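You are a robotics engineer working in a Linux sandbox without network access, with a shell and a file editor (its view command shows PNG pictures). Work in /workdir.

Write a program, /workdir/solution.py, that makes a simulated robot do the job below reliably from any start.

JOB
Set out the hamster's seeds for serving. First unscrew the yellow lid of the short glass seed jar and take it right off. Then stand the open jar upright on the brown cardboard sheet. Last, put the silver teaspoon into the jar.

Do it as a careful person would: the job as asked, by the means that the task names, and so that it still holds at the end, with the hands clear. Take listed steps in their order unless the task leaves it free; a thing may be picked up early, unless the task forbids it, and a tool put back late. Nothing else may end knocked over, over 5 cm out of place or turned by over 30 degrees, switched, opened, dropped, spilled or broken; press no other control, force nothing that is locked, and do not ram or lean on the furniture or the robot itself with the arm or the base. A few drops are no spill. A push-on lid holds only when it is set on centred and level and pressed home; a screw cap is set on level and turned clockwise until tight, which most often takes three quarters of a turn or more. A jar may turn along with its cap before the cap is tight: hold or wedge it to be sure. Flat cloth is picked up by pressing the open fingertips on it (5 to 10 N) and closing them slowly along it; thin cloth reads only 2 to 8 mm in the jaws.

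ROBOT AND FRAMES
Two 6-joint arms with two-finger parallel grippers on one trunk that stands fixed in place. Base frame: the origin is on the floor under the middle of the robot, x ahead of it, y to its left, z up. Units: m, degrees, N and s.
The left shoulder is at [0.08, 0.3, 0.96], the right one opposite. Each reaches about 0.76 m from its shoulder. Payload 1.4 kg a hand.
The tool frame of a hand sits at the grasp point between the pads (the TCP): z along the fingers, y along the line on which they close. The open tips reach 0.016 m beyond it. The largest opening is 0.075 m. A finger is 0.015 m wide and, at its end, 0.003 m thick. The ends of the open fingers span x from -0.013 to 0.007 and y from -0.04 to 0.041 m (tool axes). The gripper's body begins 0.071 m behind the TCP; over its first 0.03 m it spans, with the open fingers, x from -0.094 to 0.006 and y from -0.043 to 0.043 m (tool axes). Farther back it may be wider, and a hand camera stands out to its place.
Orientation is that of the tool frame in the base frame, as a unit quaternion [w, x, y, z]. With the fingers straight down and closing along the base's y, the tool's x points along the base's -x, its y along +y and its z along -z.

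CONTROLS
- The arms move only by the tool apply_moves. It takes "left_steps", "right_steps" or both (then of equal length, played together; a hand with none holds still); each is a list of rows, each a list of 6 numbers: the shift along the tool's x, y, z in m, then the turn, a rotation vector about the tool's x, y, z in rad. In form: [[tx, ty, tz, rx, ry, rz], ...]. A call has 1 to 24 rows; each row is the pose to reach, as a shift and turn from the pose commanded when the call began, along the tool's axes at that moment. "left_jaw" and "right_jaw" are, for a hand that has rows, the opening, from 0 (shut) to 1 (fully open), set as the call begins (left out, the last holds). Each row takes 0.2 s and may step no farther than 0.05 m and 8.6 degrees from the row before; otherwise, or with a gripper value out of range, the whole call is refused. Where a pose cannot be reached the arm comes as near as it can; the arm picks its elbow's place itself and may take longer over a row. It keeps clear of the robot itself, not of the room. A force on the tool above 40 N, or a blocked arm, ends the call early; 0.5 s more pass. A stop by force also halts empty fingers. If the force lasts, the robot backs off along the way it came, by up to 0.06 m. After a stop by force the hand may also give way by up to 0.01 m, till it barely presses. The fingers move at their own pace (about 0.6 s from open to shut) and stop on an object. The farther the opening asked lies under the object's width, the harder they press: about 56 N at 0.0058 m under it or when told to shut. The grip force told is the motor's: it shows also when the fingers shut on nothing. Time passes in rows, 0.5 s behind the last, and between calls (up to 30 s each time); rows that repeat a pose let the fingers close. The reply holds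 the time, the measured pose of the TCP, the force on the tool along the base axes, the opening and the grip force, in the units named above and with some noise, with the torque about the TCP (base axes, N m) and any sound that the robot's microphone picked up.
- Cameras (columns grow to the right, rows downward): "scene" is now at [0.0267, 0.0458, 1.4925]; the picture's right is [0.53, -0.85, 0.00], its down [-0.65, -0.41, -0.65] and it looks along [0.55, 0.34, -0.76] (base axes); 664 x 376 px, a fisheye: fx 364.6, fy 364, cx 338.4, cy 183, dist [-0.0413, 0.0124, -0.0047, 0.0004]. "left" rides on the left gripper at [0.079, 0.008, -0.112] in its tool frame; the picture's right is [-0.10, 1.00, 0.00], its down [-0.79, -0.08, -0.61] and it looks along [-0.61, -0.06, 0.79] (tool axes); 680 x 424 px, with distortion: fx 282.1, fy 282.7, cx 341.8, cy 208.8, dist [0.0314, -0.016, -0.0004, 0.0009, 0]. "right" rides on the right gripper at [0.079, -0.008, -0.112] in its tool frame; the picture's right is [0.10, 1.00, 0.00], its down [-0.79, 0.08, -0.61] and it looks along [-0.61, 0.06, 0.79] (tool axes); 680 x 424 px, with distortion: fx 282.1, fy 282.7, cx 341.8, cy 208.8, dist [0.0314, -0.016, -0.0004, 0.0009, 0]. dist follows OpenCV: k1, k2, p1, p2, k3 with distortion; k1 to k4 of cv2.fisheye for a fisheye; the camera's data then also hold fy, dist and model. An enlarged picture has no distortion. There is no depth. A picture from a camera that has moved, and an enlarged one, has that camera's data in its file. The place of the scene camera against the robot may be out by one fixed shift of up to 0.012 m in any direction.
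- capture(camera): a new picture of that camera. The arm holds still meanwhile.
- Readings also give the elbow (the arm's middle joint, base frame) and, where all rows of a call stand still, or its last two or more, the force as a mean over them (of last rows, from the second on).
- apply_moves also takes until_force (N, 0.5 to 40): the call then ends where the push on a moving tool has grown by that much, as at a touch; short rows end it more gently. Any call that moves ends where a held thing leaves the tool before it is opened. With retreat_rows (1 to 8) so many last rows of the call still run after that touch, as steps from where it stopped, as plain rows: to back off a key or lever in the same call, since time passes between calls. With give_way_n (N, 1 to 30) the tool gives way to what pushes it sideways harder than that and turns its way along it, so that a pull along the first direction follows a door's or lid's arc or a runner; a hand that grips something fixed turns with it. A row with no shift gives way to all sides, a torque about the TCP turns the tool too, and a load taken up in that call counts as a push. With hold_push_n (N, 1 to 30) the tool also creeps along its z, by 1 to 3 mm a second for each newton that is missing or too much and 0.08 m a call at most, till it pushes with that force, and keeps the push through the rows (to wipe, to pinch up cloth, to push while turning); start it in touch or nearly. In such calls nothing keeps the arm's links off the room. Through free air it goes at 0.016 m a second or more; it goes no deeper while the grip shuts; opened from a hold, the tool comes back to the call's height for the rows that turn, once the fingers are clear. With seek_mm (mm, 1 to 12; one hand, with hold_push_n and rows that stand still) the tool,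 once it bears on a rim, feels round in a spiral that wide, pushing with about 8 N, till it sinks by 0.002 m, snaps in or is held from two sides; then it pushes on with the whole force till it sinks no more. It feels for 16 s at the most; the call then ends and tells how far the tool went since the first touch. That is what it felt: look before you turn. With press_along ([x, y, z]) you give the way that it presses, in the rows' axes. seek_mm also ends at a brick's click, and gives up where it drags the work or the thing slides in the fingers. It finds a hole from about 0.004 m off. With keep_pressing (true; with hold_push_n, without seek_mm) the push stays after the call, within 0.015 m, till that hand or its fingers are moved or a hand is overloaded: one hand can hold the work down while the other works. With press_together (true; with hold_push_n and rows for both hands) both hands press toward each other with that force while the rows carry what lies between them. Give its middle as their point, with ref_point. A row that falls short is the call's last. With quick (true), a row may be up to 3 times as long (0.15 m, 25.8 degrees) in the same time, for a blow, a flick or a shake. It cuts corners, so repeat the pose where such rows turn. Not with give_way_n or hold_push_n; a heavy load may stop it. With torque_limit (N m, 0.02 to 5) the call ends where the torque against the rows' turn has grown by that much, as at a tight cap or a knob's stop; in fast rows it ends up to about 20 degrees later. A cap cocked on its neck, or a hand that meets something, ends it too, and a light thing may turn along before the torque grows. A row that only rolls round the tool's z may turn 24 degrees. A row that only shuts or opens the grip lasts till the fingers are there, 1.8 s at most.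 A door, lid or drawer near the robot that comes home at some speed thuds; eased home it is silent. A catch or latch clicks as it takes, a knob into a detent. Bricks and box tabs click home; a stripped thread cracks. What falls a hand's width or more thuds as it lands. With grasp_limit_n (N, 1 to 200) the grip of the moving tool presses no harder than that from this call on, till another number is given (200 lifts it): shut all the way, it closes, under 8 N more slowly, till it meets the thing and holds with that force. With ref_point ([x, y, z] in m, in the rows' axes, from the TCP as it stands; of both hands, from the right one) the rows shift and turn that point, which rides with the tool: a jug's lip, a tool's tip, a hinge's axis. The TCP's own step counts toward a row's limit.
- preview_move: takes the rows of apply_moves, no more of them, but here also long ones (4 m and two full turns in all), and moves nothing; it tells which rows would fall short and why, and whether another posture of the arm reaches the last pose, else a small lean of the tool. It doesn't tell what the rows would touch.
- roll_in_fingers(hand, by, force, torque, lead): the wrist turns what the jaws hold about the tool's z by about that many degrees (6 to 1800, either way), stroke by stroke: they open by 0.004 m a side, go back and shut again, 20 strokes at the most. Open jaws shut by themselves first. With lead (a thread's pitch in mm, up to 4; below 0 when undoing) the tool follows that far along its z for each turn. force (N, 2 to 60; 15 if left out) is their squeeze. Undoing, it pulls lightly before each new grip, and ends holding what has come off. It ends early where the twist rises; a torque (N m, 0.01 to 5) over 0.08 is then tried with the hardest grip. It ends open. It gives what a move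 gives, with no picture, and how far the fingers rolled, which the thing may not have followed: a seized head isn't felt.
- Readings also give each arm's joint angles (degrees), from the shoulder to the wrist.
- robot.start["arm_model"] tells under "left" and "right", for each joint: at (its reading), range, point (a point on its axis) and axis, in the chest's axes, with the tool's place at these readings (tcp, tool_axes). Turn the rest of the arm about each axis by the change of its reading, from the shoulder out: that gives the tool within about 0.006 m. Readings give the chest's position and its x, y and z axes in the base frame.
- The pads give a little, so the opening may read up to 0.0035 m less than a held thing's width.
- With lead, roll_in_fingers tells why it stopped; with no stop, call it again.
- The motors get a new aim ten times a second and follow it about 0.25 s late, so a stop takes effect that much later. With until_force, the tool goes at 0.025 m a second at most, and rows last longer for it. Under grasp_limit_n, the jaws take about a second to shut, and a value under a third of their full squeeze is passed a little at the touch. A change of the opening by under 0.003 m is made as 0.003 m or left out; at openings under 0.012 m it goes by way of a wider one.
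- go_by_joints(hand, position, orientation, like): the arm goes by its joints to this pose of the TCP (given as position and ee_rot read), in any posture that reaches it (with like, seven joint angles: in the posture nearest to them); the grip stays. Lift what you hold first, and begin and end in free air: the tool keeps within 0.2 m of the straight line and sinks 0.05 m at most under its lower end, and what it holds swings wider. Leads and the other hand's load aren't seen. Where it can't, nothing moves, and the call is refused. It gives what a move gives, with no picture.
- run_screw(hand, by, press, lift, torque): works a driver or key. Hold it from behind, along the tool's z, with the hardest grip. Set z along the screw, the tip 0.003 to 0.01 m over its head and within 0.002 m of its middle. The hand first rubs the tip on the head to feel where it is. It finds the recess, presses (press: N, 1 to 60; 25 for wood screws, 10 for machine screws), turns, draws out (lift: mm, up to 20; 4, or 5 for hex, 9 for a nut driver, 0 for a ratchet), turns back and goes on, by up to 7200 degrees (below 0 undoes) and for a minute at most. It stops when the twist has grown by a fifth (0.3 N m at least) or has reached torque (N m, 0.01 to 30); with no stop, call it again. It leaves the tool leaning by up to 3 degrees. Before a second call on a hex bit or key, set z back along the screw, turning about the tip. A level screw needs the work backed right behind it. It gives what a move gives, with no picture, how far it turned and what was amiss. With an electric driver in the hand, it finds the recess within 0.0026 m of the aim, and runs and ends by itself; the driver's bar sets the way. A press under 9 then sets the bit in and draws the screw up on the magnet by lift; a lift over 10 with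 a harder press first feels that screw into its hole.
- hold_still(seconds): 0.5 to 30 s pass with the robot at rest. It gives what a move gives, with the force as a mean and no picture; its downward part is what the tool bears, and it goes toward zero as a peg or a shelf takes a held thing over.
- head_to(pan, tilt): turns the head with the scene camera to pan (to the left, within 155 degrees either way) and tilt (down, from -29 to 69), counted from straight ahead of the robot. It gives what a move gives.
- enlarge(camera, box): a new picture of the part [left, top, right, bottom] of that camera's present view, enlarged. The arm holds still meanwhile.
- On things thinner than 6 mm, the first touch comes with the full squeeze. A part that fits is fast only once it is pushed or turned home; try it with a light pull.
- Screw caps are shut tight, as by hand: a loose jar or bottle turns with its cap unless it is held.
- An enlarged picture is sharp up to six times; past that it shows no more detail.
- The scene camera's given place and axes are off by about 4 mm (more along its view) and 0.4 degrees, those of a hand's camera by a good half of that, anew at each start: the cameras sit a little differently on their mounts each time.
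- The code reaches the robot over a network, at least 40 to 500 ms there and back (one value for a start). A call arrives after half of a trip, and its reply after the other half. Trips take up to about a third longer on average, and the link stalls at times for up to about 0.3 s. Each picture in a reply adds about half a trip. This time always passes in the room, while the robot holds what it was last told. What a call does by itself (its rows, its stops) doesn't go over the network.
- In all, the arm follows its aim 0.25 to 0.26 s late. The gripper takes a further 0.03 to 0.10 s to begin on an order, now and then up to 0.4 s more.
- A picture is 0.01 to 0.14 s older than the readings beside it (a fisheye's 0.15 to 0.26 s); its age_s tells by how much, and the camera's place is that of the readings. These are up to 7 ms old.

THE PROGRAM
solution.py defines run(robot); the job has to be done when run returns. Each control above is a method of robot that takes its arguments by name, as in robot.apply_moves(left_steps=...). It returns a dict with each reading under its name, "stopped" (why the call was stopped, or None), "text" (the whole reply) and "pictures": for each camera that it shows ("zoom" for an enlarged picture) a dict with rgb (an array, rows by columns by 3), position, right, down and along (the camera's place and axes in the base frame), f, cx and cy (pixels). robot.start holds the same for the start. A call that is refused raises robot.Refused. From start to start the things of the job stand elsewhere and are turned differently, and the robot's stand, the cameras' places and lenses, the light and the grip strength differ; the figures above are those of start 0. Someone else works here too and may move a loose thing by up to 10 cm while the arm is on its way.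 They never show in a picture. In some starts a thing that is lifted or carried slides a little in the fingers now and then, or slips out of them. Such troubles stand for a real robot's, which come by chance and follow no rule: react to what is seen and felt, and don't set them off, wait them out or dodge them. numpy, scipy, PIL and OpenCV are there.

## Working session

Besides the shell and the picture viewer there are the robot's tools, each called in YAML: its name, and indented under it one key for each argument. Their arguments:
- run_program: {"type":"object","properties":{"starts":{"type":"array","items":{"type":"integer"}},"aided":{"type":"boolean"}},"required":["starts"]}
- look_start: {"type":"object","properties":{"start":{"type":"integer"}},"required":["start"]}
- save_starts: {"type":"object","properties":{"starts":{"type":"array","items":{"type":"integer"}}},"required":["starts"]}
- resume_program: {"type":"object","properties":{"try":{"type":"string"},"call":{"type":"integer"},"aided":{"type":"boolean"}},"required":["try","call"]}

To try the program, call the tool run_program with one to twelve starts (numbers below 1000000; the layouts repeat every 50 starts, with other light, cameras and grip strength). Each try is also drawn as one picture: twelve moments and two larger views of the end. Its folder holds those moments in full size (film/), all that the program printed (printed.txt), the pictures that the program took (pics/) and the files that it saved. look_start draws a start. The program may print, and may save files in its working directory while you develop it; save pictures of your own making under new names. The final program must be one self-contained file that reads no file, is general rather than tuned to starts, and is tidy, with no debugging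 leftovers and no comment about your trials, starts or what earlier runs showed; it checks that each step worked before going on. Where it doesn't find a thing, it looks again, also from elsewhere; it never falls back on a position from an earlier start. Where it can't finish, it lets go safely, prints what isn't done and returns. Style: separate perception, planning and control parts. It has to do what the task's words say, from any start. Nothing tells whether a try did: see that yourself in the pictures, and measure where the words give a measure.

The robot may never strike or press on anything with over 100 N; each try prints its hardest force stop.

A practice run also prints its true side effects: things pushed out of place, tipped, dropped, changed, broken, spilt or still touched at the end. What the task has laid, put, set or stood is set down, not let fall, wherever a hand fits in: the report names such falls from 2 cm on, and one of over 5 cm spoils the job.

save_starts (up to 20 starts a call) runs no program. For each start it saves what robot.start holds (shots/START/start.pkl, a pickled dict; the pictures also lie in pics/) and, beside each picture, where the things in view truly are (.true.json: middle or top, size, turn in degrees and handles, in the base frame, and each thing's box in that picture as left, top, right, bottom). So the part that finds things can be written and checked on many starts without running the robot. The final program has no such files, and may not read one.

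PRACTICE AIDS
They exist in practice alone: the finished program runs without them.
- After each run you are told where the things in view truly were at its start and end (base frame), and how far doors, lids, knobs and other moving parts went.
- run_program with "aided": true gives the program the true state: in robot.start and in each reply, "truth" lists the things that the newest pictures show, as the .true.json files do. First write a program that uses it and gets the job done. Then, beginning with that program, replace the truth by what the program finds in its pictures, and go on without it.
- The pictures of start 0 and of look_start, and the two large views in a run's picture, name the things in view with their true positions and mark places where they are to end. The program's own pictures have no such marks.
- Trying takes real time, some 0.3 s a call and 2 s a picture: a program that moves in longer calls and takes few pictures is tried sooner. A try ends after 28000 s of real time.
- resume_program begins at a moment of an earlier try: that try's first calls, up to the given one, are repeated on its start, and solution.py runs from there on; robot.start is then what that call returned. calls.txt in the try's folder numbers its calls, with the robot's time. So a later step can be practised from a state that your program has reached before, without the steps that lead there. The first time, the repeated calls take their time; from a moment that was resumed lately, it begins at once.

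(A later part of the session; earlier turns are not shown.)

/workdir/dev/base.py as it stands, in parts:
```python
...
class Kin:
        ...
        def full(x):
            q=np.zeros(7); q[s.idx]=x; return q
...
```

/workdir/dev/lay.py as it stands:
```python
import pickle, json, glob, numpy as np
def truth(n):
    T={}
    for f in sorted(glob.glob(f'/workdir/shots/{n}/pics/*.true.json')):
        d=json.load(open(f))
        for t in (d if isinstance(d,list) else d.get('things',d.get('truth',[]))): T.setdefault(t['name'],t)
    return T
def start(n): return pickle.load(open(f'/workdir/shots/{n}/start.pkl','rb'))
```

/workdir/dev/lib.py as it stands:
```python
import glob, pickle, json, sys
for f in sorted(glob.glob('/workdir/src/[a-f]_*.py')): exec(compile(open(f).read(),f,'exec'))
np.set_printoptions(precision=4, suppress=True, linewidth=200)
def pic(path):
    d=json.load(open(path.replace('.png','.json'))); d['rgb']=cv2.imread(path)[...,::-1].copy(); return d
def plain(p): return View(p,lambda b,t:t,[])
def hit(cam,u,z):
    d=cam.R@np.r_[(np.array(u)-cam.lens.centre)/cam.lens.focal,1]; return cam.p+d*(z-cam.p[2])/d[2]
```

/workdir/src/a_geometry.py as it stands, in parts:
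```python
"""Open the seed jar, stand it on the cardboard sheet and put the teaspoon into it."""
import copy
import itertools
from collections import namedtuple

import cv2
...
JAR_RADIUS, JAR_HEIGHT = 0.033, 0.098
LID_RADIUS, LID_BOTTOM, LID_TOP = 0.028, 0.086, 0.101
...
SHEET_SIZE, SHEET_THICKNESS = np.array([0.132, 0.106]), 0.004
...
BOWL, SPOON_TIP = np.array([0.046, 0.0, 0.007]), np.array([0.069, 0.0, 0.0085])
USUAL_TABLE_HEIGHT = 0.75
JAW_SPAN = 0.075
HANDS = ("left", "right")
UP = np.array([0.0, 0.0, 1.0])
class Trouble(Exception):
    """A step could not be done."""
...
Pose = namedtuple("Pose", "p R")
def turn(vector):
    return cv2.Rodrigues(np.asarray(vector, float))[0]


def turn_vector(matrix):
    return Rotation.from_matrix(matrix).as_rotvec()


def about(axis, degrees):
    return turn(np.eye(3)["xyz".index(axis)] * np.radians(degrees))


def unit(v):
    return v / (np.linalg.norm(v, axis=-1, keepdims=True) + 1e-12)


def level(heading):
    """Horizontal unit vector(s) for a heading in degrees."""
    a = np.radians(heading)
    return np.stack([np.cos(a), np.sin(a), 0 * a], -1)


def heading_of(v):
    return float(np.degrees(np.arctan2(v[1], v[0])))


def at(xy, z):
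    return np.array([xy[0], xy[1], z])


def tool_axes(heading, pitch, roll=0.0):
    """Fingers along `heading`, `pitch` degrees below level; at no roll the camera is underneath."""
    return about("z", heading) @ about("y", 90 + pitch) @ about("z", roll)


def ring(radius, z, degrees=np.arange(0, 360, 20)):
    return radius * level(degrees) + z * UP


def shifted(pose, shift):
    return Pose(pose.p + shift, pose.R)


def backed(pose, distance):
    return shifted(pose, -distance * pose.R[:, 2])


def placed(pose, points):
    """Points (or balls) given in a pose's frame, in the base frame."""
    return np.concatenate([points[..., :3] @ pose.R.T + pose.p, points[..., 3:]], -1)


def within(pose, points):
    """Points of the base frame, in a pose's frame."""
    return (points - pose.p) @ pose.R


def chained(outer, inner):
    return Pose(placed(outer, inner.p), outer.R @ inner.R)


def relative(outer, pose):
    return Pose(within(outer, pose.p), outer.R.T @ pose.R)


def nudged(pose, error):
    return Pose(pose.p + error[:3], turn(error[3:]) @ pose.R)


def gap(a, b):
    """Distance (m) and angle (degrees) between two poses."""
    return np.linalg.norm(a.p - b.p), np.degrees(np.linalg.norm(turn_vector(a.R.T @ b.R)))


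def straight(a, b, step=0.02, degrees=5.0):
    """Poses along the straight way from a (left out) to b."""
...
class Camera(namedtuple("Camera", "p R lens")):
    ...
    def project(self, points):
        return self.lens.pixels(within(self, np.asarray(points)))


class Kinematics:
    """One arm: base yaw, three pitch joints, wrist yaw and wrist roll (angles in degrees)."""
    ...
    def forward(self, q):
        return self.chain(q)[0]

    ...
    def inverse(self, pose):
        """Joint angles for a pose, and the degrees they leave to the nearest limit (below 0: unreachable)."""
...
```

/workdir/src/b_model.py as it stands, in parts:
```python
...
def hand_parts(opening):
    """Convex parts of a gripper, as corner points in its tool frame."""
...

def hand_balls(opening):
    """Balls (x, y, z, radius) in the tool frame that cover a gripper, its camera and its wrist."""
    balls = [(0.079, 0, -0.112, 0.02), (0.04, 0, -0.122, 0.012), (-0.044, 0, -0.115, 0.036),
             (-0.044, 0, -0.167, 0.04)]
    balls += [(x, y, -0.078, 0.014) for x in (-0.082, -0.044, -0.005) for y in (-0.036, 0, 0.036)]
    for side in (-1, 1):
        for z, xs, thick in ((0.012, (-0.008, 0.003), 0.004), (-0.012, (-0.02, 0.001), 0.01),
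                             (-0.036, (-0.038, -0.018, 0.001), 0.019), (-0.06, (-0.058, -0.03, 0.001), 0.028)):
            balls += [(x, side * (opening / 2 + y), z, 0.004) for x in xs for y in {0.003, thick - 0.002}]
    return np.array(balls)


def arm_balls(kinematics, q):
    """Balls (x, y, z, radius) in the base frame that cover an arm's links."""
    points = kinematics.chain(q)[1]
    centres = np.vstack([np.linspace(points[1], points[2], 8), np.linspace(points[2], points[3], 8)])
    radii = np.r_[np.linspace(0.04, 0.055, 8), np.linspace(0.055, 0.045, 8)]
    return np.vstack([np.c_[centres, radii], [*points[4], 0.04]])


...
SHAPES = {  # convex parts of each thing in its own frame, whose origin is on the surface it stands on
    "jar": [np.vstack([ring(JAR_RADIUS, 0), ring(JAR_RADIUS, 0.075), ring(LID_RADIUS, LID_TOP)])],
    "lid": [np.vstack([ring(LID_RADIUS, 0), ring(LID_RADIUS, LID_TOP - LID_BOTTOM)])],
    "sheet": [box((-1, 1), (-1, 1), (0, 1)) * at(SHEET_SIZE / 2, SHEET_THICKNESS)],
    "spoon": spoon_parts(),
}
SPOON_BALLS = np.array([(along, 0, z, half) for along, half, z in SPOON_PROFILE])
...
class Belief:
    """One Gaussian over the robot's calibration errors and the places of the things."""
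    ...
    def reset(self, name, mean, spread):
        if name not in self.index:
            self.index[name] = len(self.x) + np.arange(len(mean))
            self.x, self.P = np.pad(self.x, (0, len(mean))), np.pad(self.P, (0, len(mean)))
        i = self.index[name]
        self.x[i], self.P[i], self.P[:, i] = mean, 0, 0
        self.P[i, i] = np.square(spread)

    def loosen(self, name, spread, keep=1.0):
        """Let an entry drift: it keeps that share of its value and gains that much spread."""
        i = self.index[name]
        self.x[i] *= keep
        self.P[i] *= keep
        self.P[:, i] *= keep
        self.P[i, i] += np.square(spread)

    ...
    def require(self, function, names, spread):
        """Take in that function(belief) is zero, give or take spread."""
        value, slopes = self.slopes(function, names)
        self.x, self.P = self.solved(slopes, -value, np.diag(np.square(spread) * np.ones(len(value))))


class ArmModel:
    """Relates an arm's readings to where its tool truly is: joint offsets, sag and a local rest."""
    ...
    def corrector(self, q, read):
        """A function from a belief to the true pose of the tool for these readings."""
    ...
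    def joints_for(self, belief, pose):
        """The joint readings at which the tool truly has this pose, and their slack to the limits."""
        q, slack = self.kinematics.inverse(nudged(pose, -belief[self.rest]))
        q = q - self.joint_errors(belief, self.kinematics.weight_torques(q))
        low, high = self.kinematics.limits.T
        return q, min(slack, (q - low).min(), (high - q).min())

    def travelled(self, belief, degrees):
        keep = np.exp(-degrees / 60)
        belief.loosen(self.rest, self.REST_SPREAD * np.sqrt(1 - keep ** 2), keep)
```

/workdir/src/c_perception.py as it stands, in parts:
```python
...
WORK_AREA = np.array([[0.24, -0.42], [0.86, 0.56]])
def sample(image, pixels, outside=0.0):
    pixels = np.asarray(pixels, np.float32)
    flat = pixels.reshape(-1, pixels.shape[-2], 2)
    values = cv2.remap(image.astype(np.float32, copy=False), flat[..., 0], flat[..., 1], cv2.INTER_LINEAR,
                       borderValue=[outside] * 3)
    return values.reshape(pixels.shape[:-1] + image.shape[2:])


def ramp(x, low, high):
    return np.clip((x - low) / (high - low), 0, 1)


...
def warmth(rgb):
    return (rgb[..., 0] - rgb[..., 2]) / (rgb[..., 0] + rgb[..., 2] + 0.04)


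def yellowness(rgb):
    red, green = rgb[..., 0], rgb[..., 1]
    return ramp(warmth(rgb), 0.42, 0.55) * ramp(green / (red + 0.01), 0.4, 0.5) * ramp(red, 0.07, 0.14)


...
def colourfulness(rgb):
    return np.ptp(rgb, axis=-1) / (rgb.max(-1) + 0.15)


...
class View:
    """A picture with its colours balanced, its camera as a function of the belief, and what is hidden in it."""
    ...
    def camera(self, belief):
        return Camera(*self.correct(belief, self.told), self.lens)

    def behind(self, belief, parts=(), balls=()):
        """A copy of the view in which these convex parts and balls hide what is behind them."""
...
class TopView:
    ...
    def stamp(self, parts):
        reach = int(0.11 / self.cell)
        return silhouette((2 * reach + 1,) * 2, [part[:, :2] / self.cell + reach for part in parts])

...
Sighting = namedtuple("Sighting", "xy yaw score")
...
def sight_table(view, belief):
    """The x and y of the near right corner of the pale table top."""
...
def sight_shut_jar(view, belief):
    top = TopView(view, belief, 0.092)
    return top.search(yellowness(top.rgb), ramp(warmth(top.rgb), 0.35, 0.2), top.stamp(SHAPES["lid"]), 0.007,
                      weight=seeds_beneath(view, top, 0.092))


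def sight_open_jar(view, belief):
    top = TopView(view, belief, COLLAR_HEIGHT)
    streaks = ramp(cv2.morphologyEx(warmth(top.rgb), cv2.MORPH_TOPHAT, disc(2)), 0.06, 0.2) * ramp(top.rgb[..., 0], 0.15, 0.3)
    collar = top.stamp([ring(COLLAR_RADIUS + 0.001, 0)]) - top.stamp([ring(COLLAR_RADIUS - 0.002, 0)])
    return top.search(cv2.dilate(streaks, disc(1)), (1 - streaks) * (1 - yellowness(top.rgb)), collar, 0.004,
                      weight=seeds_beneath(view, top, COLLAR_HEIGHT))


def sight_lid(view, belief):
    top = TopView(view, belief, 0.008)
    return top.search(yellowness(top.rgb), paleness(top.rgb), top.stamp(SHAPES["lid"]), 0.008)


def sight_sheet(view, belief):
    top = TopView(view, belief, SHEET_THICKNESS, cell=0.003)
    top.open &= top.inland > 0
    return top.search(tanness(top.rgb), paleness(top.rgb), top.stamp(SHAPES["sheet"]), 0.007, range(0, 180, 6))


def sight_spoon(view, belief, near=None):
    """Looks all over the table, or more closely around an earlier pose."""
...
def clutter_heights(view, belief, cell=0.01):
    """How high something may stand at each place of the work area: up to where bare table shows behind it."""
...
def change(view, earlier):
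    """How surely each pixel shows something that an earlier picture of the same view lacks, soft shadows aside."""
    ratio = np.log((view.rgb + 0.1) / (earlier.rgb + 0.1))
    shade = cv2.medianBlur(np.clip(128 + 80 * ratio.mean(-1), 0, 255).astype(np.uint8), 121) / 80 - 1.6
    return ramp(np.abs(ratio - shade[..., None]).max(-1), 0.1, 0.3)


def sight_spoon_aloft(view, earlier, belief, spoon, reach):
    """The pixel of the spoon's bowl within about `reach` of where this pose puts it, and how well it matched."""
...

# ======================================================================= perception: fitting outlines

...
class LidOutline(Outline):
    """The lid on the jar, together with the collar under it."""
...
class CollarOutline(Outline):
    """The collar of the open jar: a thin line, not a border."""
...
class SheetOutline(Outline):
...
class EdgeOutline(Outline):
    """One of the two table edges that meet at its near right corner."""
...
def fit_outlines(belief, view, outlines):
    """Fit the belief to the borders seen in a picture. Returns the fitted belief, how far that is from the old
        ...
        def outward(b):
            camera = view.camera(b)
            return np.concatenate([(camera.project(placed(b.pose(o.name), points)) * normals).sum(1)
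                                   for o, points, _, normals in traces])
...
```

View /tmp/m.png

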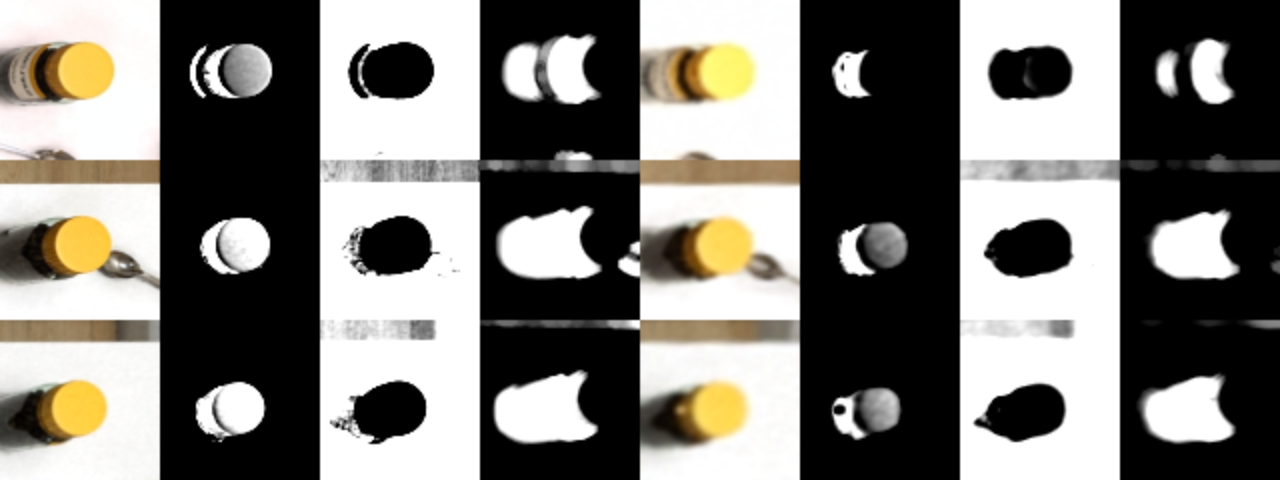

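```bash
cd /workdir && python3 - <<'E'
s=open('src/c_perception.py').read()
s=s.replace("ramp(warmth(rgb), 0.42, 0.55)","ramp(warmth(rgb) + 0.12 * ramp(green, 0.65, 0.8), 0.42, 0.55)")
s=s.replace('''ramp(warmth(top.rgb), 0.35, 0.2), top.stamp(SHAPES["lid"]), 0.007,''','''ramp(colourfulness(top.rgb), 0.45, 0.3), top.stamp(SHAPES["lid"]), 0.008,''')
open('src/c_perception.py','w').write(s)
E
python3 /tmp/t1.py | grep -v "corner\|fit\|close" | cut -c1-150
```

```text
   jar [-6.  7.] -94 0.89 sheet [-3.  6.] 0 0.94 spoon [4. 9.] 1 0.65 | false: open 0.14 lid 0.20 shut 0.21 spoon 0.27 sheet 0.25
   jar [-4.  5.] -94 0.98 sheet [-3.  6.] 0 0.94 spoon [-2.  7.] 1 0.79 | false: open 0.21 lid 0.20 shut 0.23 spoon 0.46 sheet 0.28
   jar [-7. -7.] 83 0.27 sheet [ 0. -9.] 179 0.88 spoon [ 4. -6.] -1 0.54 | false: open 0.16 lid 0.20 shut 0.22 spoon 0.46 sheet 0.38
   jar [  1. -11.] 83 0.88 sheet [ 0. -9.] 179 0.87 spoon [-2. -8.] -1 0.77 | false: open 0.28 lid 0.22 shut 0.23 spoon 0.44 sheet 0.33
   jar [-11.  11.] -128 0.82 sheet [-11.   3.] 176 0.86 spoon [-5.  7.] 5 0.69 | false: open 0.17 lid 0.20 shut 0.22 spoon 0.27 sheet 0.27
   jar [-9.  9.] -128 0.93 sheet [-11.   0.] 176 0.85 spoon [-11.   5.] 0 0.88 | false: open 0.34 lid 0.22 shut 0.23 spoon 0.44 sheet 0.27
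   jar [-11.   8.] -13 0.90 sheet [-13.   8.] 2 0.81 spoon [-9. 10.] 5 0.59 | false: open 0.17 lid 0.20 shut 0.22 spoon 0.35 sheet 0.25
   jar [-11.   6.] -13 0.94 sheet [-16.   5.] 2 0.77 spoon [-13.  10.] 5 0.81 | false: open 0.21 lid 0.22 shut 0.22 spoon 0.44 sheet 0.22
   jar [-6. -3.] -47 0.78 sheet [-2. -3.] -1 0.94 spoon [ 0. -1.] 5 0.56 | false: open 0.17 lid 0.20 shut 0.22 spoon 0.41 sheet 0.28
   jar [-4. -3.] -47 0.95 sheet [-2. -6.] -1 0.94 spoon [-8. -5.] 0 0.81 | false: open 0.21 lid 0.22 shut 0.23 spoon 0.47 sheet 0.29
   jar [-17.  -8.] 55 0.75 sheet [-14.  -9.] 0 0.91 spoon [-14.  -8.] -3 0.92 | false: open 0.15 lid 0.22 shut 0.22 spoon 0.57 sheet 0.33
   jar [-15. -10.] 55 0.93 sheet [-14. -12.] 0 0.93 spoon [-18.  -8.] -3 0.95 | false: open 0.33 lid 0.22 shut 0.23 spoon 0.65 sheet 0.31
122_zoom [-0.012 -0.009] 0.98879004 shut 0.19887698
0.8828550871803319 dict_values([np.float64(0.7833333333333333)]) [ 0.4433 -0.0907  0.      0.    ]
198_zoom [-0.011 -0.01 ] 0.8975636 shut 0.19887698
0.9074255223390619 dict_values([np.float64(0.7166666666666667)]) [0.4638 0.2595 0.     0.    ]
191_zoom [-0.027 -0.024] 0.4956173 shut 0.19887698
0.8204096840760691 dict_values([np.float64(0.43333333333333335)]) [0.4653 0.2592 0.     0.    ]
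```

```bash
cd /workdir && cat > src/d_planning.py <<'E'


# ======================================================================= planning

PARKED = {hand: Pose(np.array([0.27, y, 0.95]), tool_axes(0, 90)) for hand, y in zip(HANDS, (0.42, -0.40))}
FINGERTIP = np.array([-0.002, 0.0, 0.014])
TRUNK_FRONT, TRUNK_TOP = 0.175, 0.85
# Where a hand stops to look on its way to a grip: so far back along the fingers, and so far up.
BODY_STOPS = ((0.14, 0.0), (0.085, 0.0), (0.05, 0.0))
HOLD_STOPS = ((0.08, 0.11), (0.08, 0.0), (0.05, 0.0))
LID_STOPS = ((0.13, 0.015), (0.085, 0.0), (0.05, 0.0))
LID_GRIP_HEIGHT, LID_LIFT = 0.099, 0.04
HOVER = 0.025

Load = namedtuple("Load", "name pose width")  # a held thing: its pose in the tool frame and the jaws' opening
Opening = namedtuple("Opening", "hold lid_grip first last")  # the lid is swung between two headings
Insertion = namedtuple("Insertion", "axes depth cost")  # the spoon's axes as it goes into the jar, and how deep

LOAD_BALLS = {"jar": np.array([(0, 0, z, JAR_RADIUS) for z in (0.04, 0.07)]),
              "lid": np.c_[ring(0.02, 0.008, np.arange(0, 360, 45)), np.full(8, 0.008)],
              "spoon": SPOON_BALLS}
POSTS = {  # upright cylinders (x, y, top, radius) that cover a standing thing
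    "jar": np.array([(0, 0, LID_TOP, JAR_RADIUS)]),
    "lid": np.array([(0, 0, 0.016, LID_RADIUS)]),
    "sheet": np.c_[box((-0.042, 0, 0.042), (-0.029, 0.029), (SHEET_THICKNESS,)), np.full(6, 0.032)],
    "spoon": np.maximum(SPOON_BALLS + [0, 0, 0.002, 0], [-1, 0, 0, 0.008]),
}


class Grip(namedtuple("Grip", "hand heading pitch height")):
    """A way to take the jar or its lid."""

    def pose(self, foot):
        return Pose(foot + self.height * UP - 0.003 * level(self.heading), tool_axes(self.heading, self.pitch))

    def stops(self, foot, stops):
        return [shifted(backed(self.pose(foot), back), up * UP) for back, up in stops]


class Pinch(namedtuple("Pinch", "hand along skew pitch backward")):
    """A way to take the lying spoon: where along it, how far askew, and whether the bowl points to the wrist."""

    @property
    def opening(self):
        return 0.065 if self.along > 0.02 else 0.04

    def pose(self, spoon):
        R = spoon.R @ tool_axes(180 * self.backward + self.skew, self.pitch)
        return Pose(placed(spoon, np.array([self.along, 0, 0.003])) - R @ FINGERTIP, R)

    def lookout(self, spoon):
        """A pose from which the hand's camera has the whole spoon in view."""
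        return backed(Pose(spoon.p, self.pose(spoon).R), 0.12)

    def held(self):
        """The spoon's pose in the tool frame once the pads have squared it up."""
        lying = Pose(np.zeros(3), np.eye(3))
        return relative(self._replace(skew=0).pose(lying), lying)


def ball_gap(a, b):
    return (np.linalg.norm(a[:, None, :3] - b[:, :3], axis=2) - a[:, None, 3] - b[:, 3]).min()


def corner_gap(outward, radii):
    """How far balls lie from a solid corner, given how far their middles lie beyond each of its faces."""
    return (np.linalg.norm(np.maximum(outward, 0), axis=-1) + np.minimum(outward.max(-1), 0) - radii).min()


def longest_run(values, step):
    """The ends of the longest stretch of values that follow each other by `step`."""
    runs = np.split(np.array(values), np.flatnonzero(np.diff(values) != step) + 1)
    run = max(runs, key=len)
    return (run[0], run[-1]) if len(run) else (0, 0)


def spoon_in_jar(insertion, foot, depth):
    """The spoon's pose with its tip so far below the jar's mouth, leaning as much over the rim as into the jar."""
    down = insertion.axes[:, 0]
    tip = foot + (JAR_HEIGHT - depth) * UP + max(depth, 0) / 2 * down * [1, 1, 0] / -down[2]
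    return Pose(tip - insertion.axes @ SPOON_TIP, insertion.axes)


def holding(thing, held):
    """The tool's pose that gives a held thing this pose."""
    R = thing.R @ held.R.T
    return Pose(thing.p - R @ held.p, R)


class Room:
    """What the arms have to keep clear of: the table, the known things on it and all other clutter."""

    CELL = 0.01

    def __init__(self, belief):
        self.belief, self.things, self.field = belief, set(), np.ones((1, 1, 1))

    def map_clutter(self, heights):
        solid = heights.T[..., None] > np.arange(0.5, 40) * self.CELL
        if solid.any():
            self.field = (ndimage.distance_transform_edt(~solid) - 0.5) * self.CELL

    def spot(self, xy):
        return at(xy, self.belief["table"][2])

    def inland(self, points):
        return within(self.belief.pose("table"), points)[..., :2].min()

    def table_gap(self, balls):
        return corner_gap(within(self.belief.pose("table"), balls[:, :3]) * [-1, -1, 1], balls[:, 3])

    def thing_gap(self, balls, without=()):
        cells = (balls[:, :3] - self.spot(WORK_AREA[0])) / self.CELL
        gaps = [(ndimage.map_coordinates(self.field, cells.T, order=1, mode="nearest") - balls[:, 3]).min()]
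        for name in self.things.difference(without):
            posts = placed(self.belief.pose(name), POSTS[name])
            aside = np.linalg.norm(balls[:, None, :2] - posts[:, :2], axis=2) - posts[:, 3]
            gaps.append(corner_gap(np.stack([aside, balls[:, None, 2] - posts[:, 2]], -1), balls[:, None, 3]))
        return min(gaps)

    def room_around(self, points, without=()):
        """How far places on the table lie from anything on it."""
        points = np.atleast_2d(points)
        return self.thing_gap(np.c_[points[:, :2], np.tile([self.belief["table"][2], 0], (len(points), 1))], without)

    def spots(self, step):
        grid = [self.spot(xy) for xy in itertools.product(*(np.arange(*span, step) for span in WORK_AREA.T))]
        return [spot for spot in grid if self.inland(spot) > 0.05]


class Planner:
    """Chooses grips, places and ways that the arms can reach without touching anything else."""

    def __init__(self, rig, room):
        self.rig, self.room, self.belief = rig, room, room.belief

    # ---- postures

    def balls(self, hand, q, pose, opening):
        return np.vstack([placed(pose, hand_balls(opening)), arm_balls(self.rig.arms[hand].kinematics, q)])

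    def other_arm(self, hand):
        other = HANDS[hand == "left"]
        return self.balls(other, self.rig.joints(other), self.rig.pose(other), self.rig.opening(other))

    def clearance(self, hand, q, pose, opening, other, without=(), load=None):
        """The least room that a posture leaves; fingertips and loads may rest on the table."""
        balls = self.balls(hand, q, pose, opening)
        if load:
            balls = np.vstack([balls, placed(chained(pose, load.pose), LOAD_BALLS[load.name])])
        resting = np.linalg.norm(balls[:, :3] - pose.p, axis=1) < 0.032
        resting[len(balls) - len(LOAD_BALLS[load.name]):] |= True if load else False
        outer = balls[np.linalg.norm(balls[:, :3] - self.rig.arms[hand].kinematics.base, axis=1) > 0.16]
        return min(self.room.table_gap(balls[~resting]), self.room.table_gap(balls[resting] * [1, 1, 1, 0]) + 0.012,
                   self.room.thing_gap(balls, without) - 0.002, ball_gap(balls, other) - 0.006,
                   corner_gap(outer[:, [0, 2]] - [TRUNK_FRONT, TRUNK_TOP], outer[:, 3]))

    def fits(self, hand, poses, opening=JAW_SPAN, without=(), other=None, load=None, margin=0.005):
        """Whether the hand can be at each of these poses."""
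        arm, postures = self.rig.arms[hand], []
        for pose in poses:
            if arm.kinematics.inverse(pose)[1] < 0:
                return False
            q, slack = arm.joints_for(self.belief, pose)
            if slack < 3:
                return False
            postures.append(q)
        other = self.other_arm(hand) if other is None else other
        return all(self.clearance(hand, q, pose, opening, other, without, load) > margin
                   for q, pose in zip(postures, poses))

    def headings(self, hand, place, widest=60):
        """Headings for a hand at a place, the straightest first."""
        straight_on = heading_of(place - self.rig.arms[hand].kinematics.base)
        return [straight_on + turn_by for turn_by in sorted(range(-widest, widest + 1, 10), key=abs)]

    def route(self, hand, goal):
        """Joint postures that lead clear of everything to a pose."""
        arm, other = self.rig.arms[hand], self.other_arm(hand)
        opening, load = self.rig.opening(hand), self.rig.loads.get(hand)
        ends = [self.rig.pose(hand), goal]
        inward = [unit((arm.kinematics.base - end.p) * [1, 1, 0]) for end in ends]
        poses = [*ends, PARKED[hand], *(shifted(end, up * UP + back * way) for end, way in zip(ends, inward)
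                                        for up, back in ((0.05, 0), (0.11, 0), (0.11, 0.06), (0.18, 0.08)))]
        solved = [arm.joints_for(self.belief, pose) for pose in poses]
        if solved[1][1] < 0:
            raise Trouble(f"the {hand} hand cannot reach its goal")
        stops = [self.rig.joints(hand), solved[1][0], *(q for q, slack in solved[2:] if slack > 1)]
        tight = [self.clearance(hand, q, end, opening, other, load=load) - 0.004 for q, end in zip(stops, ends)]

        def is_clear(q):
            pose = arm.corrector(q, arm.kinematics.forward(q))(self.belief)
            needed = min([0.025, *(room for room, end in zip(tight, ends) if gap(pose, end)[0] < 0.12)])
            return self.clearance(hand, q, pose, opening, other, load=load) > needed

        queue, reached = [(0.0, [0])], set()
        while queue:
            cost, way = heapq.heappop(queue)
            if way[-1] in reached or (len(way) > 1 and not all(map(is_clear, arm.sweep(*(stops[i] for i in way[-2:]))))):
                continue
            if way[-1] == 1:
                return [q for a, b in zip(way, way[1:]) for q in arm.sweep(stops[a], stops[b])]
            reached.add(way[-1])
            for i in set(range(len(stops))) - reached:
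                heapq.heappush(queue, (cost + 5 + np.linalg.norm(stops[i] - stops[way[-1]]), way + [i]))
        raise Trouble(f"there is no clear way for the {hand} hand")

    # ---- carrying the jar

    def body_grip(self, hand, foot, pitch, stops=BODY_STOPS):
        grips = (Grip(hand, heading, pitch, 0.055) for heading in self.headings(hand, foot))
        return next((grip for grip in grips
                     if self.fits(hand, [grip.pose(foot), *grip.stops(foot, stops)], without={"jar"})), None)

    def jar_grip(self, start, end):
        """A grip with which one hand can take the jar at one place and stand it at another."""
        for pitch, hand in itertools.product((35, 42, 28, 50), HANDS[::-1]):
            grip = self.body_grip(hand, start, pitch)
            if grip and self.body_grip(hand, end, pitch, BODY_STOPS[1:]):
                return grip
        return None

    def carry(self, grip, start, end):
        """Tool poses that take the held jar just over the table, round other things if they can, else over them."""
        last = self.body_grip(grip.hand, end, grip.pitch, BODY_STOPS[1:])
        if not last:
            raise Trouble("the jar's new place is out of reach")
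        ignored = {"jar", "sheet"}
        needed = min(JAR_RADIUS + 0.015, *(self.room.room_around(p, ignored) - 0.002 for p in (start, end)))
        bends = sorted([(start + end) / 2, *self.room.spots(0.03)],
                       key=lambda p: np.linalg.norm(p - start) + np.linalg.norm(p - end))
        for rise, choices in ((0.012, bends[:120]), (0.032, bends[:30])):
            for bend in choices:
                feet = np.vstack([np.linspace(start, bend, 8), np.linspace(bend, end, 8)[1:]])
                feet[:, 2] = max(start[2], end[2]) + rise
                if self.room.room_around(feet, ignored if rise < 0.02 else self.room.things) < needed:
                    continue
                gone = np.r_[0, np.cumsum(np.linalg.norm(np.diff(feet, axis=0), axis=1))]
                poses = [grip._replace(heading=grip.heading + (last.heading - grip.heading) * part).pose(foot)
                         for foot, part in zip(feet, gone / (gone[-1] + 1e-9))]
                if self.fits(grip.hand, poses, without={"jar"}, margin=0.003):
                    return poses, last
        raise Trouble("there is no way to carry the jar")

    def place_on_sheet(self):
        """The free place nearest to the sheet's middle, or None."""
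        sheet = self.belief.pose("sheet")
        offsets = box(np.linspace(-0.024, 0.024, 7), np.linspace(-0.01, 0.01, 3), (SHEET_THICKNESS,))
        places = placed(sheet, offsets[np.argsort(np.linalg.norm(offsets, axis=1))])
        return next((p for p in places if self.room.inland(p) > 0.04
                     and self.room.room_around(p, {"jar", "sheet"}) > JAR_RADIUS + 0.008), None)

    # ---- opening the jar

    def opening(self, foot):
        """How the right hand can hold the jar low down, its camera beside the table, while the left swings the lid."""
        holds = [Grip("right", heading, 6, 0.026) for heading in range(0, 101, 8)]
        holds = [hold for hold in holds
                 if self.fits("right", [hold.pose(foot), *hold.stops(foot, HOLD_STOPS)], without={"jar"}, margin=0.009)]
        plans = []
        for pitch in (30, 22) if holds else ():
            swept = {}
            for heading in range(-150, 60, 5):
                pose = Grip("left", heading, pitch, LID_GRIP_HEIGHT).pose(foot)
                if self.fits("left", [pose, shifted(pose, LID_LIFT * UP)], without={"jar"}):
                    swept[heading] = self.balls("left", self.rig.arms["left"].joints_for(self.belief, pose)[0], pose, JAW_SPAN)
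            for hold in holds:
                pose = hold.pose(foot)
                holder = self.balls("right", self.rig.arms["right"].joints_for(self.belief, pose)[0], pose, 2 * JAR_RADIUS)
                first, last = longest_run([h for h, balls in swept.items() if ball_gap(balls, holder) > 0.018], 5)
                spare = max(last - first - 100, 0) / 2
                lid_grip = Grip("left", (first + last) / 2, pitch, LID_GRIP_HEIGHT)
                if last - first >= 35 and self.fits("left", lid_grip.stops(foot, LID_STOPS), without={"jar"}, other=holder):
                    plans.append((last - first, Opening(hold, lid_grip, first + spare, last - spare)))
            if plans and max(swing for swing, _ in plans) >= 70:
                break
        return max(plans, key=lambda plan: plan[0])[1] if plans else None

    def opening_spot(self, foot, ignored=()):
        """A place near the table's edge where the jar can be opened, and the swing that it allows; or None."""
        table, best = self.belief.pose("table"), None
        spots = [placed(table, np.array([*xy, 0])) for along in np.arange(0.065, 0.33, 0.025)
                 for xy in ((along, 0.065), (0.065, along + 0.025))]
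        for spot in sorted(spots, key=lambda p: np.linalg.norm(p - foot)):
            if self.room.room_around(spot, {"jar", *ignored}) < JAR_RADIUS + 0.03 or not self.jar_grip(foot, spot):
                continue
            plan = self.opening(spot)
            if plan and (not best or plan.last - plan.first > best[1] + 10):
                best = spot, plan.last - plan.first
                if best[1] >= 90:
                    break
        return best

    def lid_place(self, hand):
        """A tool pose that lays the held lid on a free part of the table, out of the jar's way to the sheet."""
        jar, load = self.belief.pose("jar").p, self.rig.loads[hand]
        lane = np.linspace(jar, self.belief.pose("sheet").p, 20)
        for apart in (0.09, 0.0):
            for spot in sorted(self.room.spots(0.025), key=lambda p: np.linalg.norm(p - jar)):
                if (np.linalg.norm(lane - spot, axis=1).min() < apart or np.linalg.norm(spot - jar) < 0.11
                        or self.room.room_around(spot) < LID_RADIUS + 0.035):
                    continue
                for heading in self.headings(hand, spot, 30):
                    pose = Grip(hand, heading, 45, 0.019).pose(spot)
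                    if self.fits(hand, [pose, shifted(pose, 0.06 * UP)], load=load, margin=0.004):
                        return pose
        raise Trouble("there is no free place for the lid")

    # ---- the spoon

    def can_pinch(self, pinch, spoon):
        pose = pinch.pose(spoon)
        return (self.fits(pinch.hand, [pose, shifted(pose, HOVER * UP)], pinch.opening, {"spoon", "sheet"}, margin=0.002)
                and self.fits(pinch.hand, [pinch.lookout(spoon)], without={"spoon"}, margin=0.015))

    def can_insert(self, hand, held, insertion):
        """Whether the hand can make this insertion, with the bowl in the scene camera's sight on the way."""
        foot, reach = self.belief.pose("jar").p, np.linalg.norm(placed(held, SPOON_TIP) - FINGERTIP)
        spoons = [spoon_in_jar(insertion, foot, depth) for depth in (insertion.depth, -HOVER, insertion.depth / 2)]
        poses = [holding(spoon, held) for spoon in spoons]
        if insertion.depth > reach * -insertion.axes[2, 0] - 0.018 or not self.fits(
                hand, [*poses, backed(poses[0], 0.05)], 0.03, {"spoon"}, margin=0.004):
            return False
        sight = np.linspace(placed(spoons[1], BOWL), self.rig.scene_place, 100)
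        arm = self.balls(hand, self.rig.arms[hand].joints_for(self.belief, poses[1])[0], poses[1], 0.01)
        return ball_gap(np.c_[sight, np.zeros(len(sight))], arm) > 0.025

    def insertion(self, hand, held):
        """The most upright way in which the hand can stand a spoon that it holds like this in the jar, or None."""
        foot, kinematics = self.belief.pose("jar").p, self.rig.arms[hand].kinematics
        for lean, depth in ((0, 0.09), (9, 0.09), (18, 0.085), (26, 0.074)):
            plans = []
            for azimuth, spin in itertools.product(range(0, 360, 30) if lean else [0], range(0, 360, 12)):
                plan = Insertion(about("z", azimuth) @ about("y", 90 - lean) @ about("x", spin), depth, lean)
                slack = min(kinematics.inverse(holding(spoon_in_jar(plan, foot, d), held))[1] for d in (depth, -HOVER))
                if slack > 7:
                    plans.append(plan._replace(cost=lean - min(slack, 20) / 2))
            for plan in sorted(plans, key=lambda p: p.cost):
                if self.can_insert(hand, held, plan):
                    return plan
        return None

    def serving_pinch(self, spoon, known):
        """The pinch on the handle from which the spoon goes into the jar best, or None; `known` keeps insertions."""
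        choices = []
        for hand, backward, pitch in itertools.product(HANDS, (False, True), (70, 60, 80, 50, 90)):
            pinch = Pinch(hand, -0.045, 0, pitch, backward)
            if self.can_pinch(pinch, spoon):
                if pinch not in known:
                    known[pinch] = self.insertion(hand, pinch.held())
                if known[pinch]:
                    choices.append((known[pinch].cost + abs(pitch - 70) / 5, pinch))
                    if choices[-1][0] < 0:
                        break
        return min(choices)[1] if choices else None

    def spoon_places(self, pinch, near):
        """Free poses on the table at which the spoon can be laid from this pinch, the nearest first."""
        held = pinch.held()
        for spot in sorted(self.room.spots(0.035), key=lambda p: np.linalg.norm(p - near)):
            if self.room.room_around(spot, {"spoon"}) < 0.04:
                continue
            for heading in self.headings(pinch.hand, spot, 90)[::3]:
                spoon = Pose(spot, about("z", heading + 180 * pinch.backward))
                line, pose = placed(spoon, SPOON_BALLS[:, :3]), holding(spoon, held)
                if (self.room.inland(line) > 0.025 and self.room.room_around(line, {"spoon"}) > 0.04
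                        and self.fits(pinch.hand, [pose, shifted(pose, 2 * HOVER * UP)], pinch.opening, {"spoon"}, margin=0.002)):
                    yield spoon

    def spoon_move(self, is_good):
        """A pinch anywhere on the spoon and a better pose to lay it at."""
        spoon = self.belief.pose("spoon")
        pinches = [Pinch(*values) for values in itertools.product(
            HANDS, (-0.02, 0.005, BOWL[0]), (0, -15, 15, -30, 30, -45, 45), (70, 60, 52, 46, 43), (False, True))]
        pinches.sort(key=lambda p: abs(p.skew) + (70 - p.pitch) / 2 + 25 * (p.along > 0.02))
        for pinch in itertools.islice((p for p in pinches if self.can_pinch(p, spoon)), 6):
            for place in itertools.islice(self.spoon_places(pinch, self.room.spot((0.44, 0.0))), 60):
                if is_good(place):
                    return pinch, place
        raise Trouble("the spoon cannot be laid anywhere better")
E
python3 - <<'E'
s=open('/workdir/src/d_planning.py').read()
s=s.replace('''        if load:
            balls = np.vstack([balls, placed(chained(pose, load.pose), LOAD_BALLS[load.name])])
        resting = np.linalg.norm(balls[:, :3] - pose.p, axis=1) < 0.032
        resting[len(balls) - len(LOAD_BALLS[load.name]):] |= True if load else False
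''','''        resting = np.linalg.norm(balls[:, :3] - pose.p, axis=1) < 0.032 + opening / 4
        if load:
            balls = np.vstack([balls, placed(chained(pose, load.pose), LOAD_BALLS[load.name])])
            resting = np.pad(resting, (0, len(balls) - len(resting)), constant_values=True)
''')
open('/workdir/src/d_planning.py','w').write(s)
s=open('/workdir/src/b_model.py').read()
s=s.replace('''    def travelled(self''','''    def sweep(self, a, b):
        """Postures from a (left out) to b, close enough together for one row each."""
        poses = [self.kinematics.forward(q) for q in np.linspace(a, b, 7)]
        distance, angle = 6 * np.max([gap(*pair) for pair in zip(poses, poses[1:])], axis=0)
        return list(np.linspace(a, b, int(max(distance / 0.028, angle / 5, np.abs(b - a).max() / 6)) + 2)[1:])

    def travelled(self''').replace("def hand_balls(opening):","@functools.lru_cache(64)\ndef hand_balls(opening):")
open('/workdir/src/b_model.py','w').write(s)
s=open('/workdir/src/a_geometry.py').read()
s=s.replace("import copy\n","import copy\nimport functools\nimport heapq\n")
open('/workdir/src/a_geometry.py','w').write(s)
E
cat > src/e_control.py <<'E'


# ======================================================================= control

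FRICTION_BAND = np.array([0.15, 0.55, 0.5, 0.3, 0.3, 0.25])  # degrees by which a moving joint trails its aim


class Stopped(Trouble):
    """A move ended early."""


class Rig:
    """The robot with its latest readings, moved and looked through in true (believed) coordinates."""

    def __init__(self, robot, belief):
        self.robot, self.belief, self.state = robot, belief, robot.start
        chest = np.array(robot.start["chest position"])
        self.arms = {hand: ArmModel(hand, Kinematics(robot.start["arm_model"][hand], chest), belief)
                     for hand in HANDS}
        self.lead = {hand: np.zeros(6) for hand in HANDS}
        self.loads = {}
        self.scene_place = np.array(robot.start["pictures"]["scene"]["position"])

    def call(self, name, **arguments):
        before = {hand: self.joints(hand) for hand in HANDS}
        try:
            reply = getattr(self.robot, name)(**arguments)
        except self.robot.Refused as refusal:
            raise Trouble(f"{name} was refused: {refusal}") from refusal
        if "left_position" in reply:
            self.state = reply
            for hand in HANDS:
                self.arms[hand].travelled(self.belief, np.abs(self.joints(hand) - before[hand]).max())
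        return reply

    # ---- readings

    def joints(self, hand):
        return np.array(self.state[f"{hand}_joint angles"])[self.arms[hand].kinematics.real]

    def reading(self, hand):
        w, x, y, z = self.state[f"{hand}_ee_rot"]
        return Pose(np.array(self.state[f"{hand}_position"]), Rotation.from_quat([x, y, z, w]).as_matrix())

    def true_pose(self, hand):
        """The tool's true pose as a function of the belief."""
        return self.arms[hand].corrector(self.joints(hand), self.reading(hand))

    def pose(self, hand):
        return self.true_pose(hand)(self.belief)

    def opening(self, hand):
        return self.state[f"{hand}_grip_width"]

    # ---- pictures

    def hand_view(self, hand):
        picture = self.call("capture", camera=hand)["pictures"][hand]
        arm, read, true_pose = self.arms[hand], self.reading(hand), self.true_pose(hand)

        def correct(belief, told):
            return chained(true_pose(belief), nudged(relative(read, told), belief[arm.mount]))
        return self.past_robot(View(picture, correct, arm.names), own=hand)

    def scene_view(self, box=None):
        if box is None:
            picture = self.call("capture", camera="scene")["pictures"]["scene"]
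        else:
            picture = self.call("enlarge", camera="scene", box=box)["pictures"]["zoom"]
        self.scene_place = np.array(picture["position"])
        return self.past_robot(View(picture, lambda belief, told: nudged(told, belief["scene"]), ["scene"]))

    def past_robot(self, view, own=None):
        parts, balls = [], []
        for hand in HANDS:
            pose, opening, load = self.pose(hand), self.opening(hand), self.loads.get(hand)
            parts += [placed(pose, part) for part in hand_parts(opening)]
            if load and load.name != "spoon":
                parts += [placed(chained(pose, load.pose), part) for part in SHAPES[load.name]]
            if hand != own:
                balls += [*placed(pose, hand_balls(opening)[:4]), *arm_balls(self.arms[hand].kinematics, self.joints(hand))]
        return view.behind(self.belief, parts, balls)

    # ---- moves

    def play(self, hand, postures, **options):
        """Move through joint postures, leading each joint by its friction."""
        kinematics, start = self.arms[hand].kinematics, self.joints(hand)
        lead, aims = self.lead[hand], []
        for q, previous in zip(postures, [start, *postures]):
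            lead = np.clip(lead + 5 * (q - previous), -FRICTION_BAND, FRICTION_BAND)
            aims.append(q + lead - self.lead[hand])
        poses = [kinematics.forward(q) for q in aims + aims[-1:]]
        origin, stopped = kinematics.forward(start), None
        while poses and not stopped:
            chunk, poses = poses[:24], poses[24:]
            rows = [np.r_[step.p, turn_vector(step.R)].tolist() for step in (relative(origin, pose) for pose in chunk)]
            reply = self.call("apply_moves", **{f"{hand}_steps": rows}, **options)
            stopped, origin = reply["stopped"], chunk[-1]
        lag = np.zeros(6) if stopped else self.lead[hand] + aims[-1] - self.joints(hand)
        self.lead[hand] = np.clip(lag, -FRICTION_BAND, FRICTION_BAND)
        self.check_load(hand)
        if stopped:
            raise Stopped(f"the {hand} arm was stopped: {stopped}")

    def check_load(self, hand):
        load = self.loads.get(hand)
        if load and self.opening(hand) < min(0.75 * load.width, load.width - 0.003):
            del self.loads[hand]
            raise Trouble(f"the {load.name} slipped out of the {hand} hand")

    def slide(self, hand, *goals, step=0.02, **options):
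        """Move the tool along straight lines through the goals."""
        corners = [self.pose(hand), *goals]
        solved = [self.arms[hand].joints_for(self.belief, pose)
                  for a, b in zip(corners, corners[1:]) for pose in straight(a, b, step)]
        if min(slack for _, slack in solved) < -6:
            raise Trouble(f"the {hand} hand cannot reach its goal")
        self.play(hand, [q for q, _ in solved], **options)

    def settle(self, hand, goal, near=0.0015):
        """Go to a goal close by, and take out what friction and load leave between the tool and it."""
        for _ in range(4):
            distance, angle = gap(self.pose(hand), goal)
            if distance < near and angle < 1.5:
                return
            self.slide(hand, goal, step=0.008)

    def lower(self, hand, goal, beyond=0.014):
        """Bring the tool down to about the goal in small steps, till something bears it. Tells whether it did."""
        stalls = 0
        for _ in range(16):
            height = self.pose(hand).p[2]
            if height < goal.p[2] - beyond:
                break
            aim = max(height - 0.012, goal.p[2] + 0.004) if height > goal.p[2] + 0.01 else height - 0.004
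            self.slide(hand, Pose(at(goal.p, aim), goal.R), step=0.004)
            stalls = stalls + 1 if height - self.pose(hand).p[2] < 0.0013 else 0
            if stalls >= 2:
                return True
        return False

    def set_jaw(self, hand, opening, force=200.0):
        self.call("apply_moves", **{f"{hand}_steps": [[0.0] * 6] * 2, f"{hand}_jaw": float(opening / JAW_SPAN)},
                  grasp_limit_n=force)
        return self.opening(hand)

    def grasp(self, hand, name, widths, force=200.0):
        """Shut the jaws and check that they stop on something of the right width."""
        if not widths[0] < self.set_jaw(hand, 0.0, force) < widths[1]:
            raise Trouble(f"the {hand} hand missed the {name}")
E
cat > src/f_job.py <<'E'


# ======================================================================= keeping watch

class Watch:
    """Takes pictures and keeps the belief and the room up to date from them."""

    LEAST_SCORE = {"jar": 0.55, "lid": 0.55, "sheet": 0.5, "spoon": 0.55}

    def __init__(self, rig, room, travel):
        self.rig, self.room, self.belief, self.travel = rig, room, room.belief, travel
        self.edges = [EdgeOutline(1, 0.7), EdgeOutline(0, 0.45)]
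        self.outlines = {"sheet": SheetOutline(), "jar": LidOutline()}
        self.wide = None

    @property
    def jar_is_open(self):
        return isinstance(self.outlines["jar"], CollarOutline)

    def box(self, points):
        """A square of the scene camera's picture that holds these points."""
        pixels, size = self.wide.camera(self.belief).project(points), np.array(self.wide.open.shape[::-1])
        side = int(np.clip(np.ptp(pixels, axis=0).max(), 110, size.min()))
        corner = np.clip((pixels.min(0) + pixels.max(0) - side) / 2, 0, size - side).astype(int)
        return [*corner.tolist(), *(corner + side).tolist()]

    def close_up(self, point):
        return self.rig.scene_view(self.box(point[None]))

    def overview(self, ys=(-0.28, 0.4)):
        return self.rig.scene_view(self.box(box((0.3, 0.8), ys, (self.belief["table"][2],))))

    def views(self, first):
        """One view, then others from nearer by and from the hands, for something that is hard to find."""
        yield first
        yield self.overview((-0.4, 0.0))
        yield self.overview((0.1, 0.55))
        for hand, pitch in itertools.product(HANDS, (85, 60)):
            self.travel(hand, Pose(np.array([0.4, PARKED[hand].p[1] / 3, 0.98]), tool_axes(0, pitch)))
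            view = self.rig.hand_view(hand)
            self.look(view)
            self.travel(hand, PARKED[hand])
            yield view

    def past(self, view, names):
        """The view, with those of the named things that stand on the table hiding what is behind them."""
        return view.behind(self.belief, [placed(self.belief.pose(name), part)
                                         for name in self.room.things.intersection(names) for part in SHAPES[name]])

    def look(self, view):
        """Refine the belief from a view. Tells for each thing in it whether it is where it was believed to be."""
        outlines = [o for name, o in self.outlines.items() if name in self.room.things] + self.edges
        met = {}
        while outlines:
            guess, surprise, shares = fit_outlines(self.belief, view, outlines)
            missed = [o for o, share in shares.items() if share < o.least_share]
            if not missed and surprise < 6:
                self.belief.x, self.belief.P = guess.x, guess.P
                return {**met, **{o.name: True for o in shares}}
            missed = missed or list(shares)[:1]
            met.update({o.name: False for o in missed})
            outlines = [o for o in outlines if o not in missed]
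        return met

    def note(self, name, sighting):
        """Take a good sighting as the thing's place."""
        if sighting.score < self.LEAST_SCORE[name]:
            return False
        self.belief.reset(name, [*sighting.xy, 0, np.radians(sighting.yaw)], [0.015, 0.015, 0.0003, 0.06])
        self.room.things.add(name)
        return True

    def find_jar(self, view):
        sighting, outline = max((sight_shut_jar(view, self.belief), LidOutline()),
                                (sight_open_jar(view, self.belief), CollarOutline()), key=lambda pair: pair[0].score)
        if not self.note("jar", sighting):
            return False
        self.outlines["jar"] = outline
        return True

    def find_sheet(self, view):
        return self.note("sheet", sight_sheet(self.past(view, {"jar"}), self.belief))

    def find_spoon(self, view):
        if not self.note("spoon", sight_spoon(self.past(view, {"jar", "lid"}), self.belief)):
            return False
        spoon = self.belief.pose("spoon")
        closer = sight_spoon(self.past(self.close_up(spoon.p), {"jar", "lid"}), self.belief, spoon)
        if closer.score > 0.65:
            return self.note("spoon", closer)
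        self.room.things.discard("spoon")
        return False

    def jar_is_on_sheet(self):
        offset = within(self.belief.pose("sheet"), self.belief.pose("jar").p)[:2]
        return bool((np.abs(offset) < SHEET_SIZE / 2 - JAR_RADIUS).all())

    def survey(self):
        """With both arms out of the way, find the table and all that is on it anew. Returns the main view."""
        if self.wide is None:
            self.rig.call("head_to", pan=5, tilt=57)
            corner = sight_table(self.rig.scene_view(), self.belief)
            if corner is None:
                raise Trouble("the table is not to be seen")
            self.belief.reset("table", [*corner, USUAL_TABLE_HEIGHT, 0], [0.02, 0.02, 0.005, 0.03])
        self.wide = self.rig.scene_view()
        self.room.things.clear()
        main = self.overview()
        for name, find in (("jar", self.find_jar), ("sheet", self.find_sheet)):
            if not any(map(find, self.views(main))):
                raise Trouble(f"the {name} is not to be seen")
        if np.abs(within(self.belief.pose("sheet"), self.belief.pose("jar").p)[:2] / SHEET_SIZE).max() < 0.5:
            self.belief.x[self.belief.index["jar"][2]] = SHEET_THICKNESS
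        self.look(main)
        self.look(self.close_up(self.belief.pose("jar").p + 0.06 * UP))
        if self.jar_is_open:
            self.note("lid", sight_lid(self.past(main, {"jar"}), self.belief))
        self.find_spoon(main)
        self.room.map_clutter(clutter_heights(self.past(self.wide, SHAPES), self.belief))
        return main

    def glance(self):
        """With the arms where they are, check whether the sheet or the spoon has been moved. Tells whether it has."""
        view, moved = self.past(self.overview(), {"jar", "lid"}), False
        for name, sight in (("sheet", sight_sheet), ("spoon", sight_spoon)):
            if name in self.room.things:
                sighting, old = sight(view, self.belief), self.belief.pose(name)
                if sighting.score > self.LEAST_SCORE[name] + 0.1 and np.linalg.norm(sighting.xy - old.p[:2]) > 0.012:
                    moved = self.note(name, sighting)
        self.look(view)
        return moved


# ======================================================================= the job

class Job:
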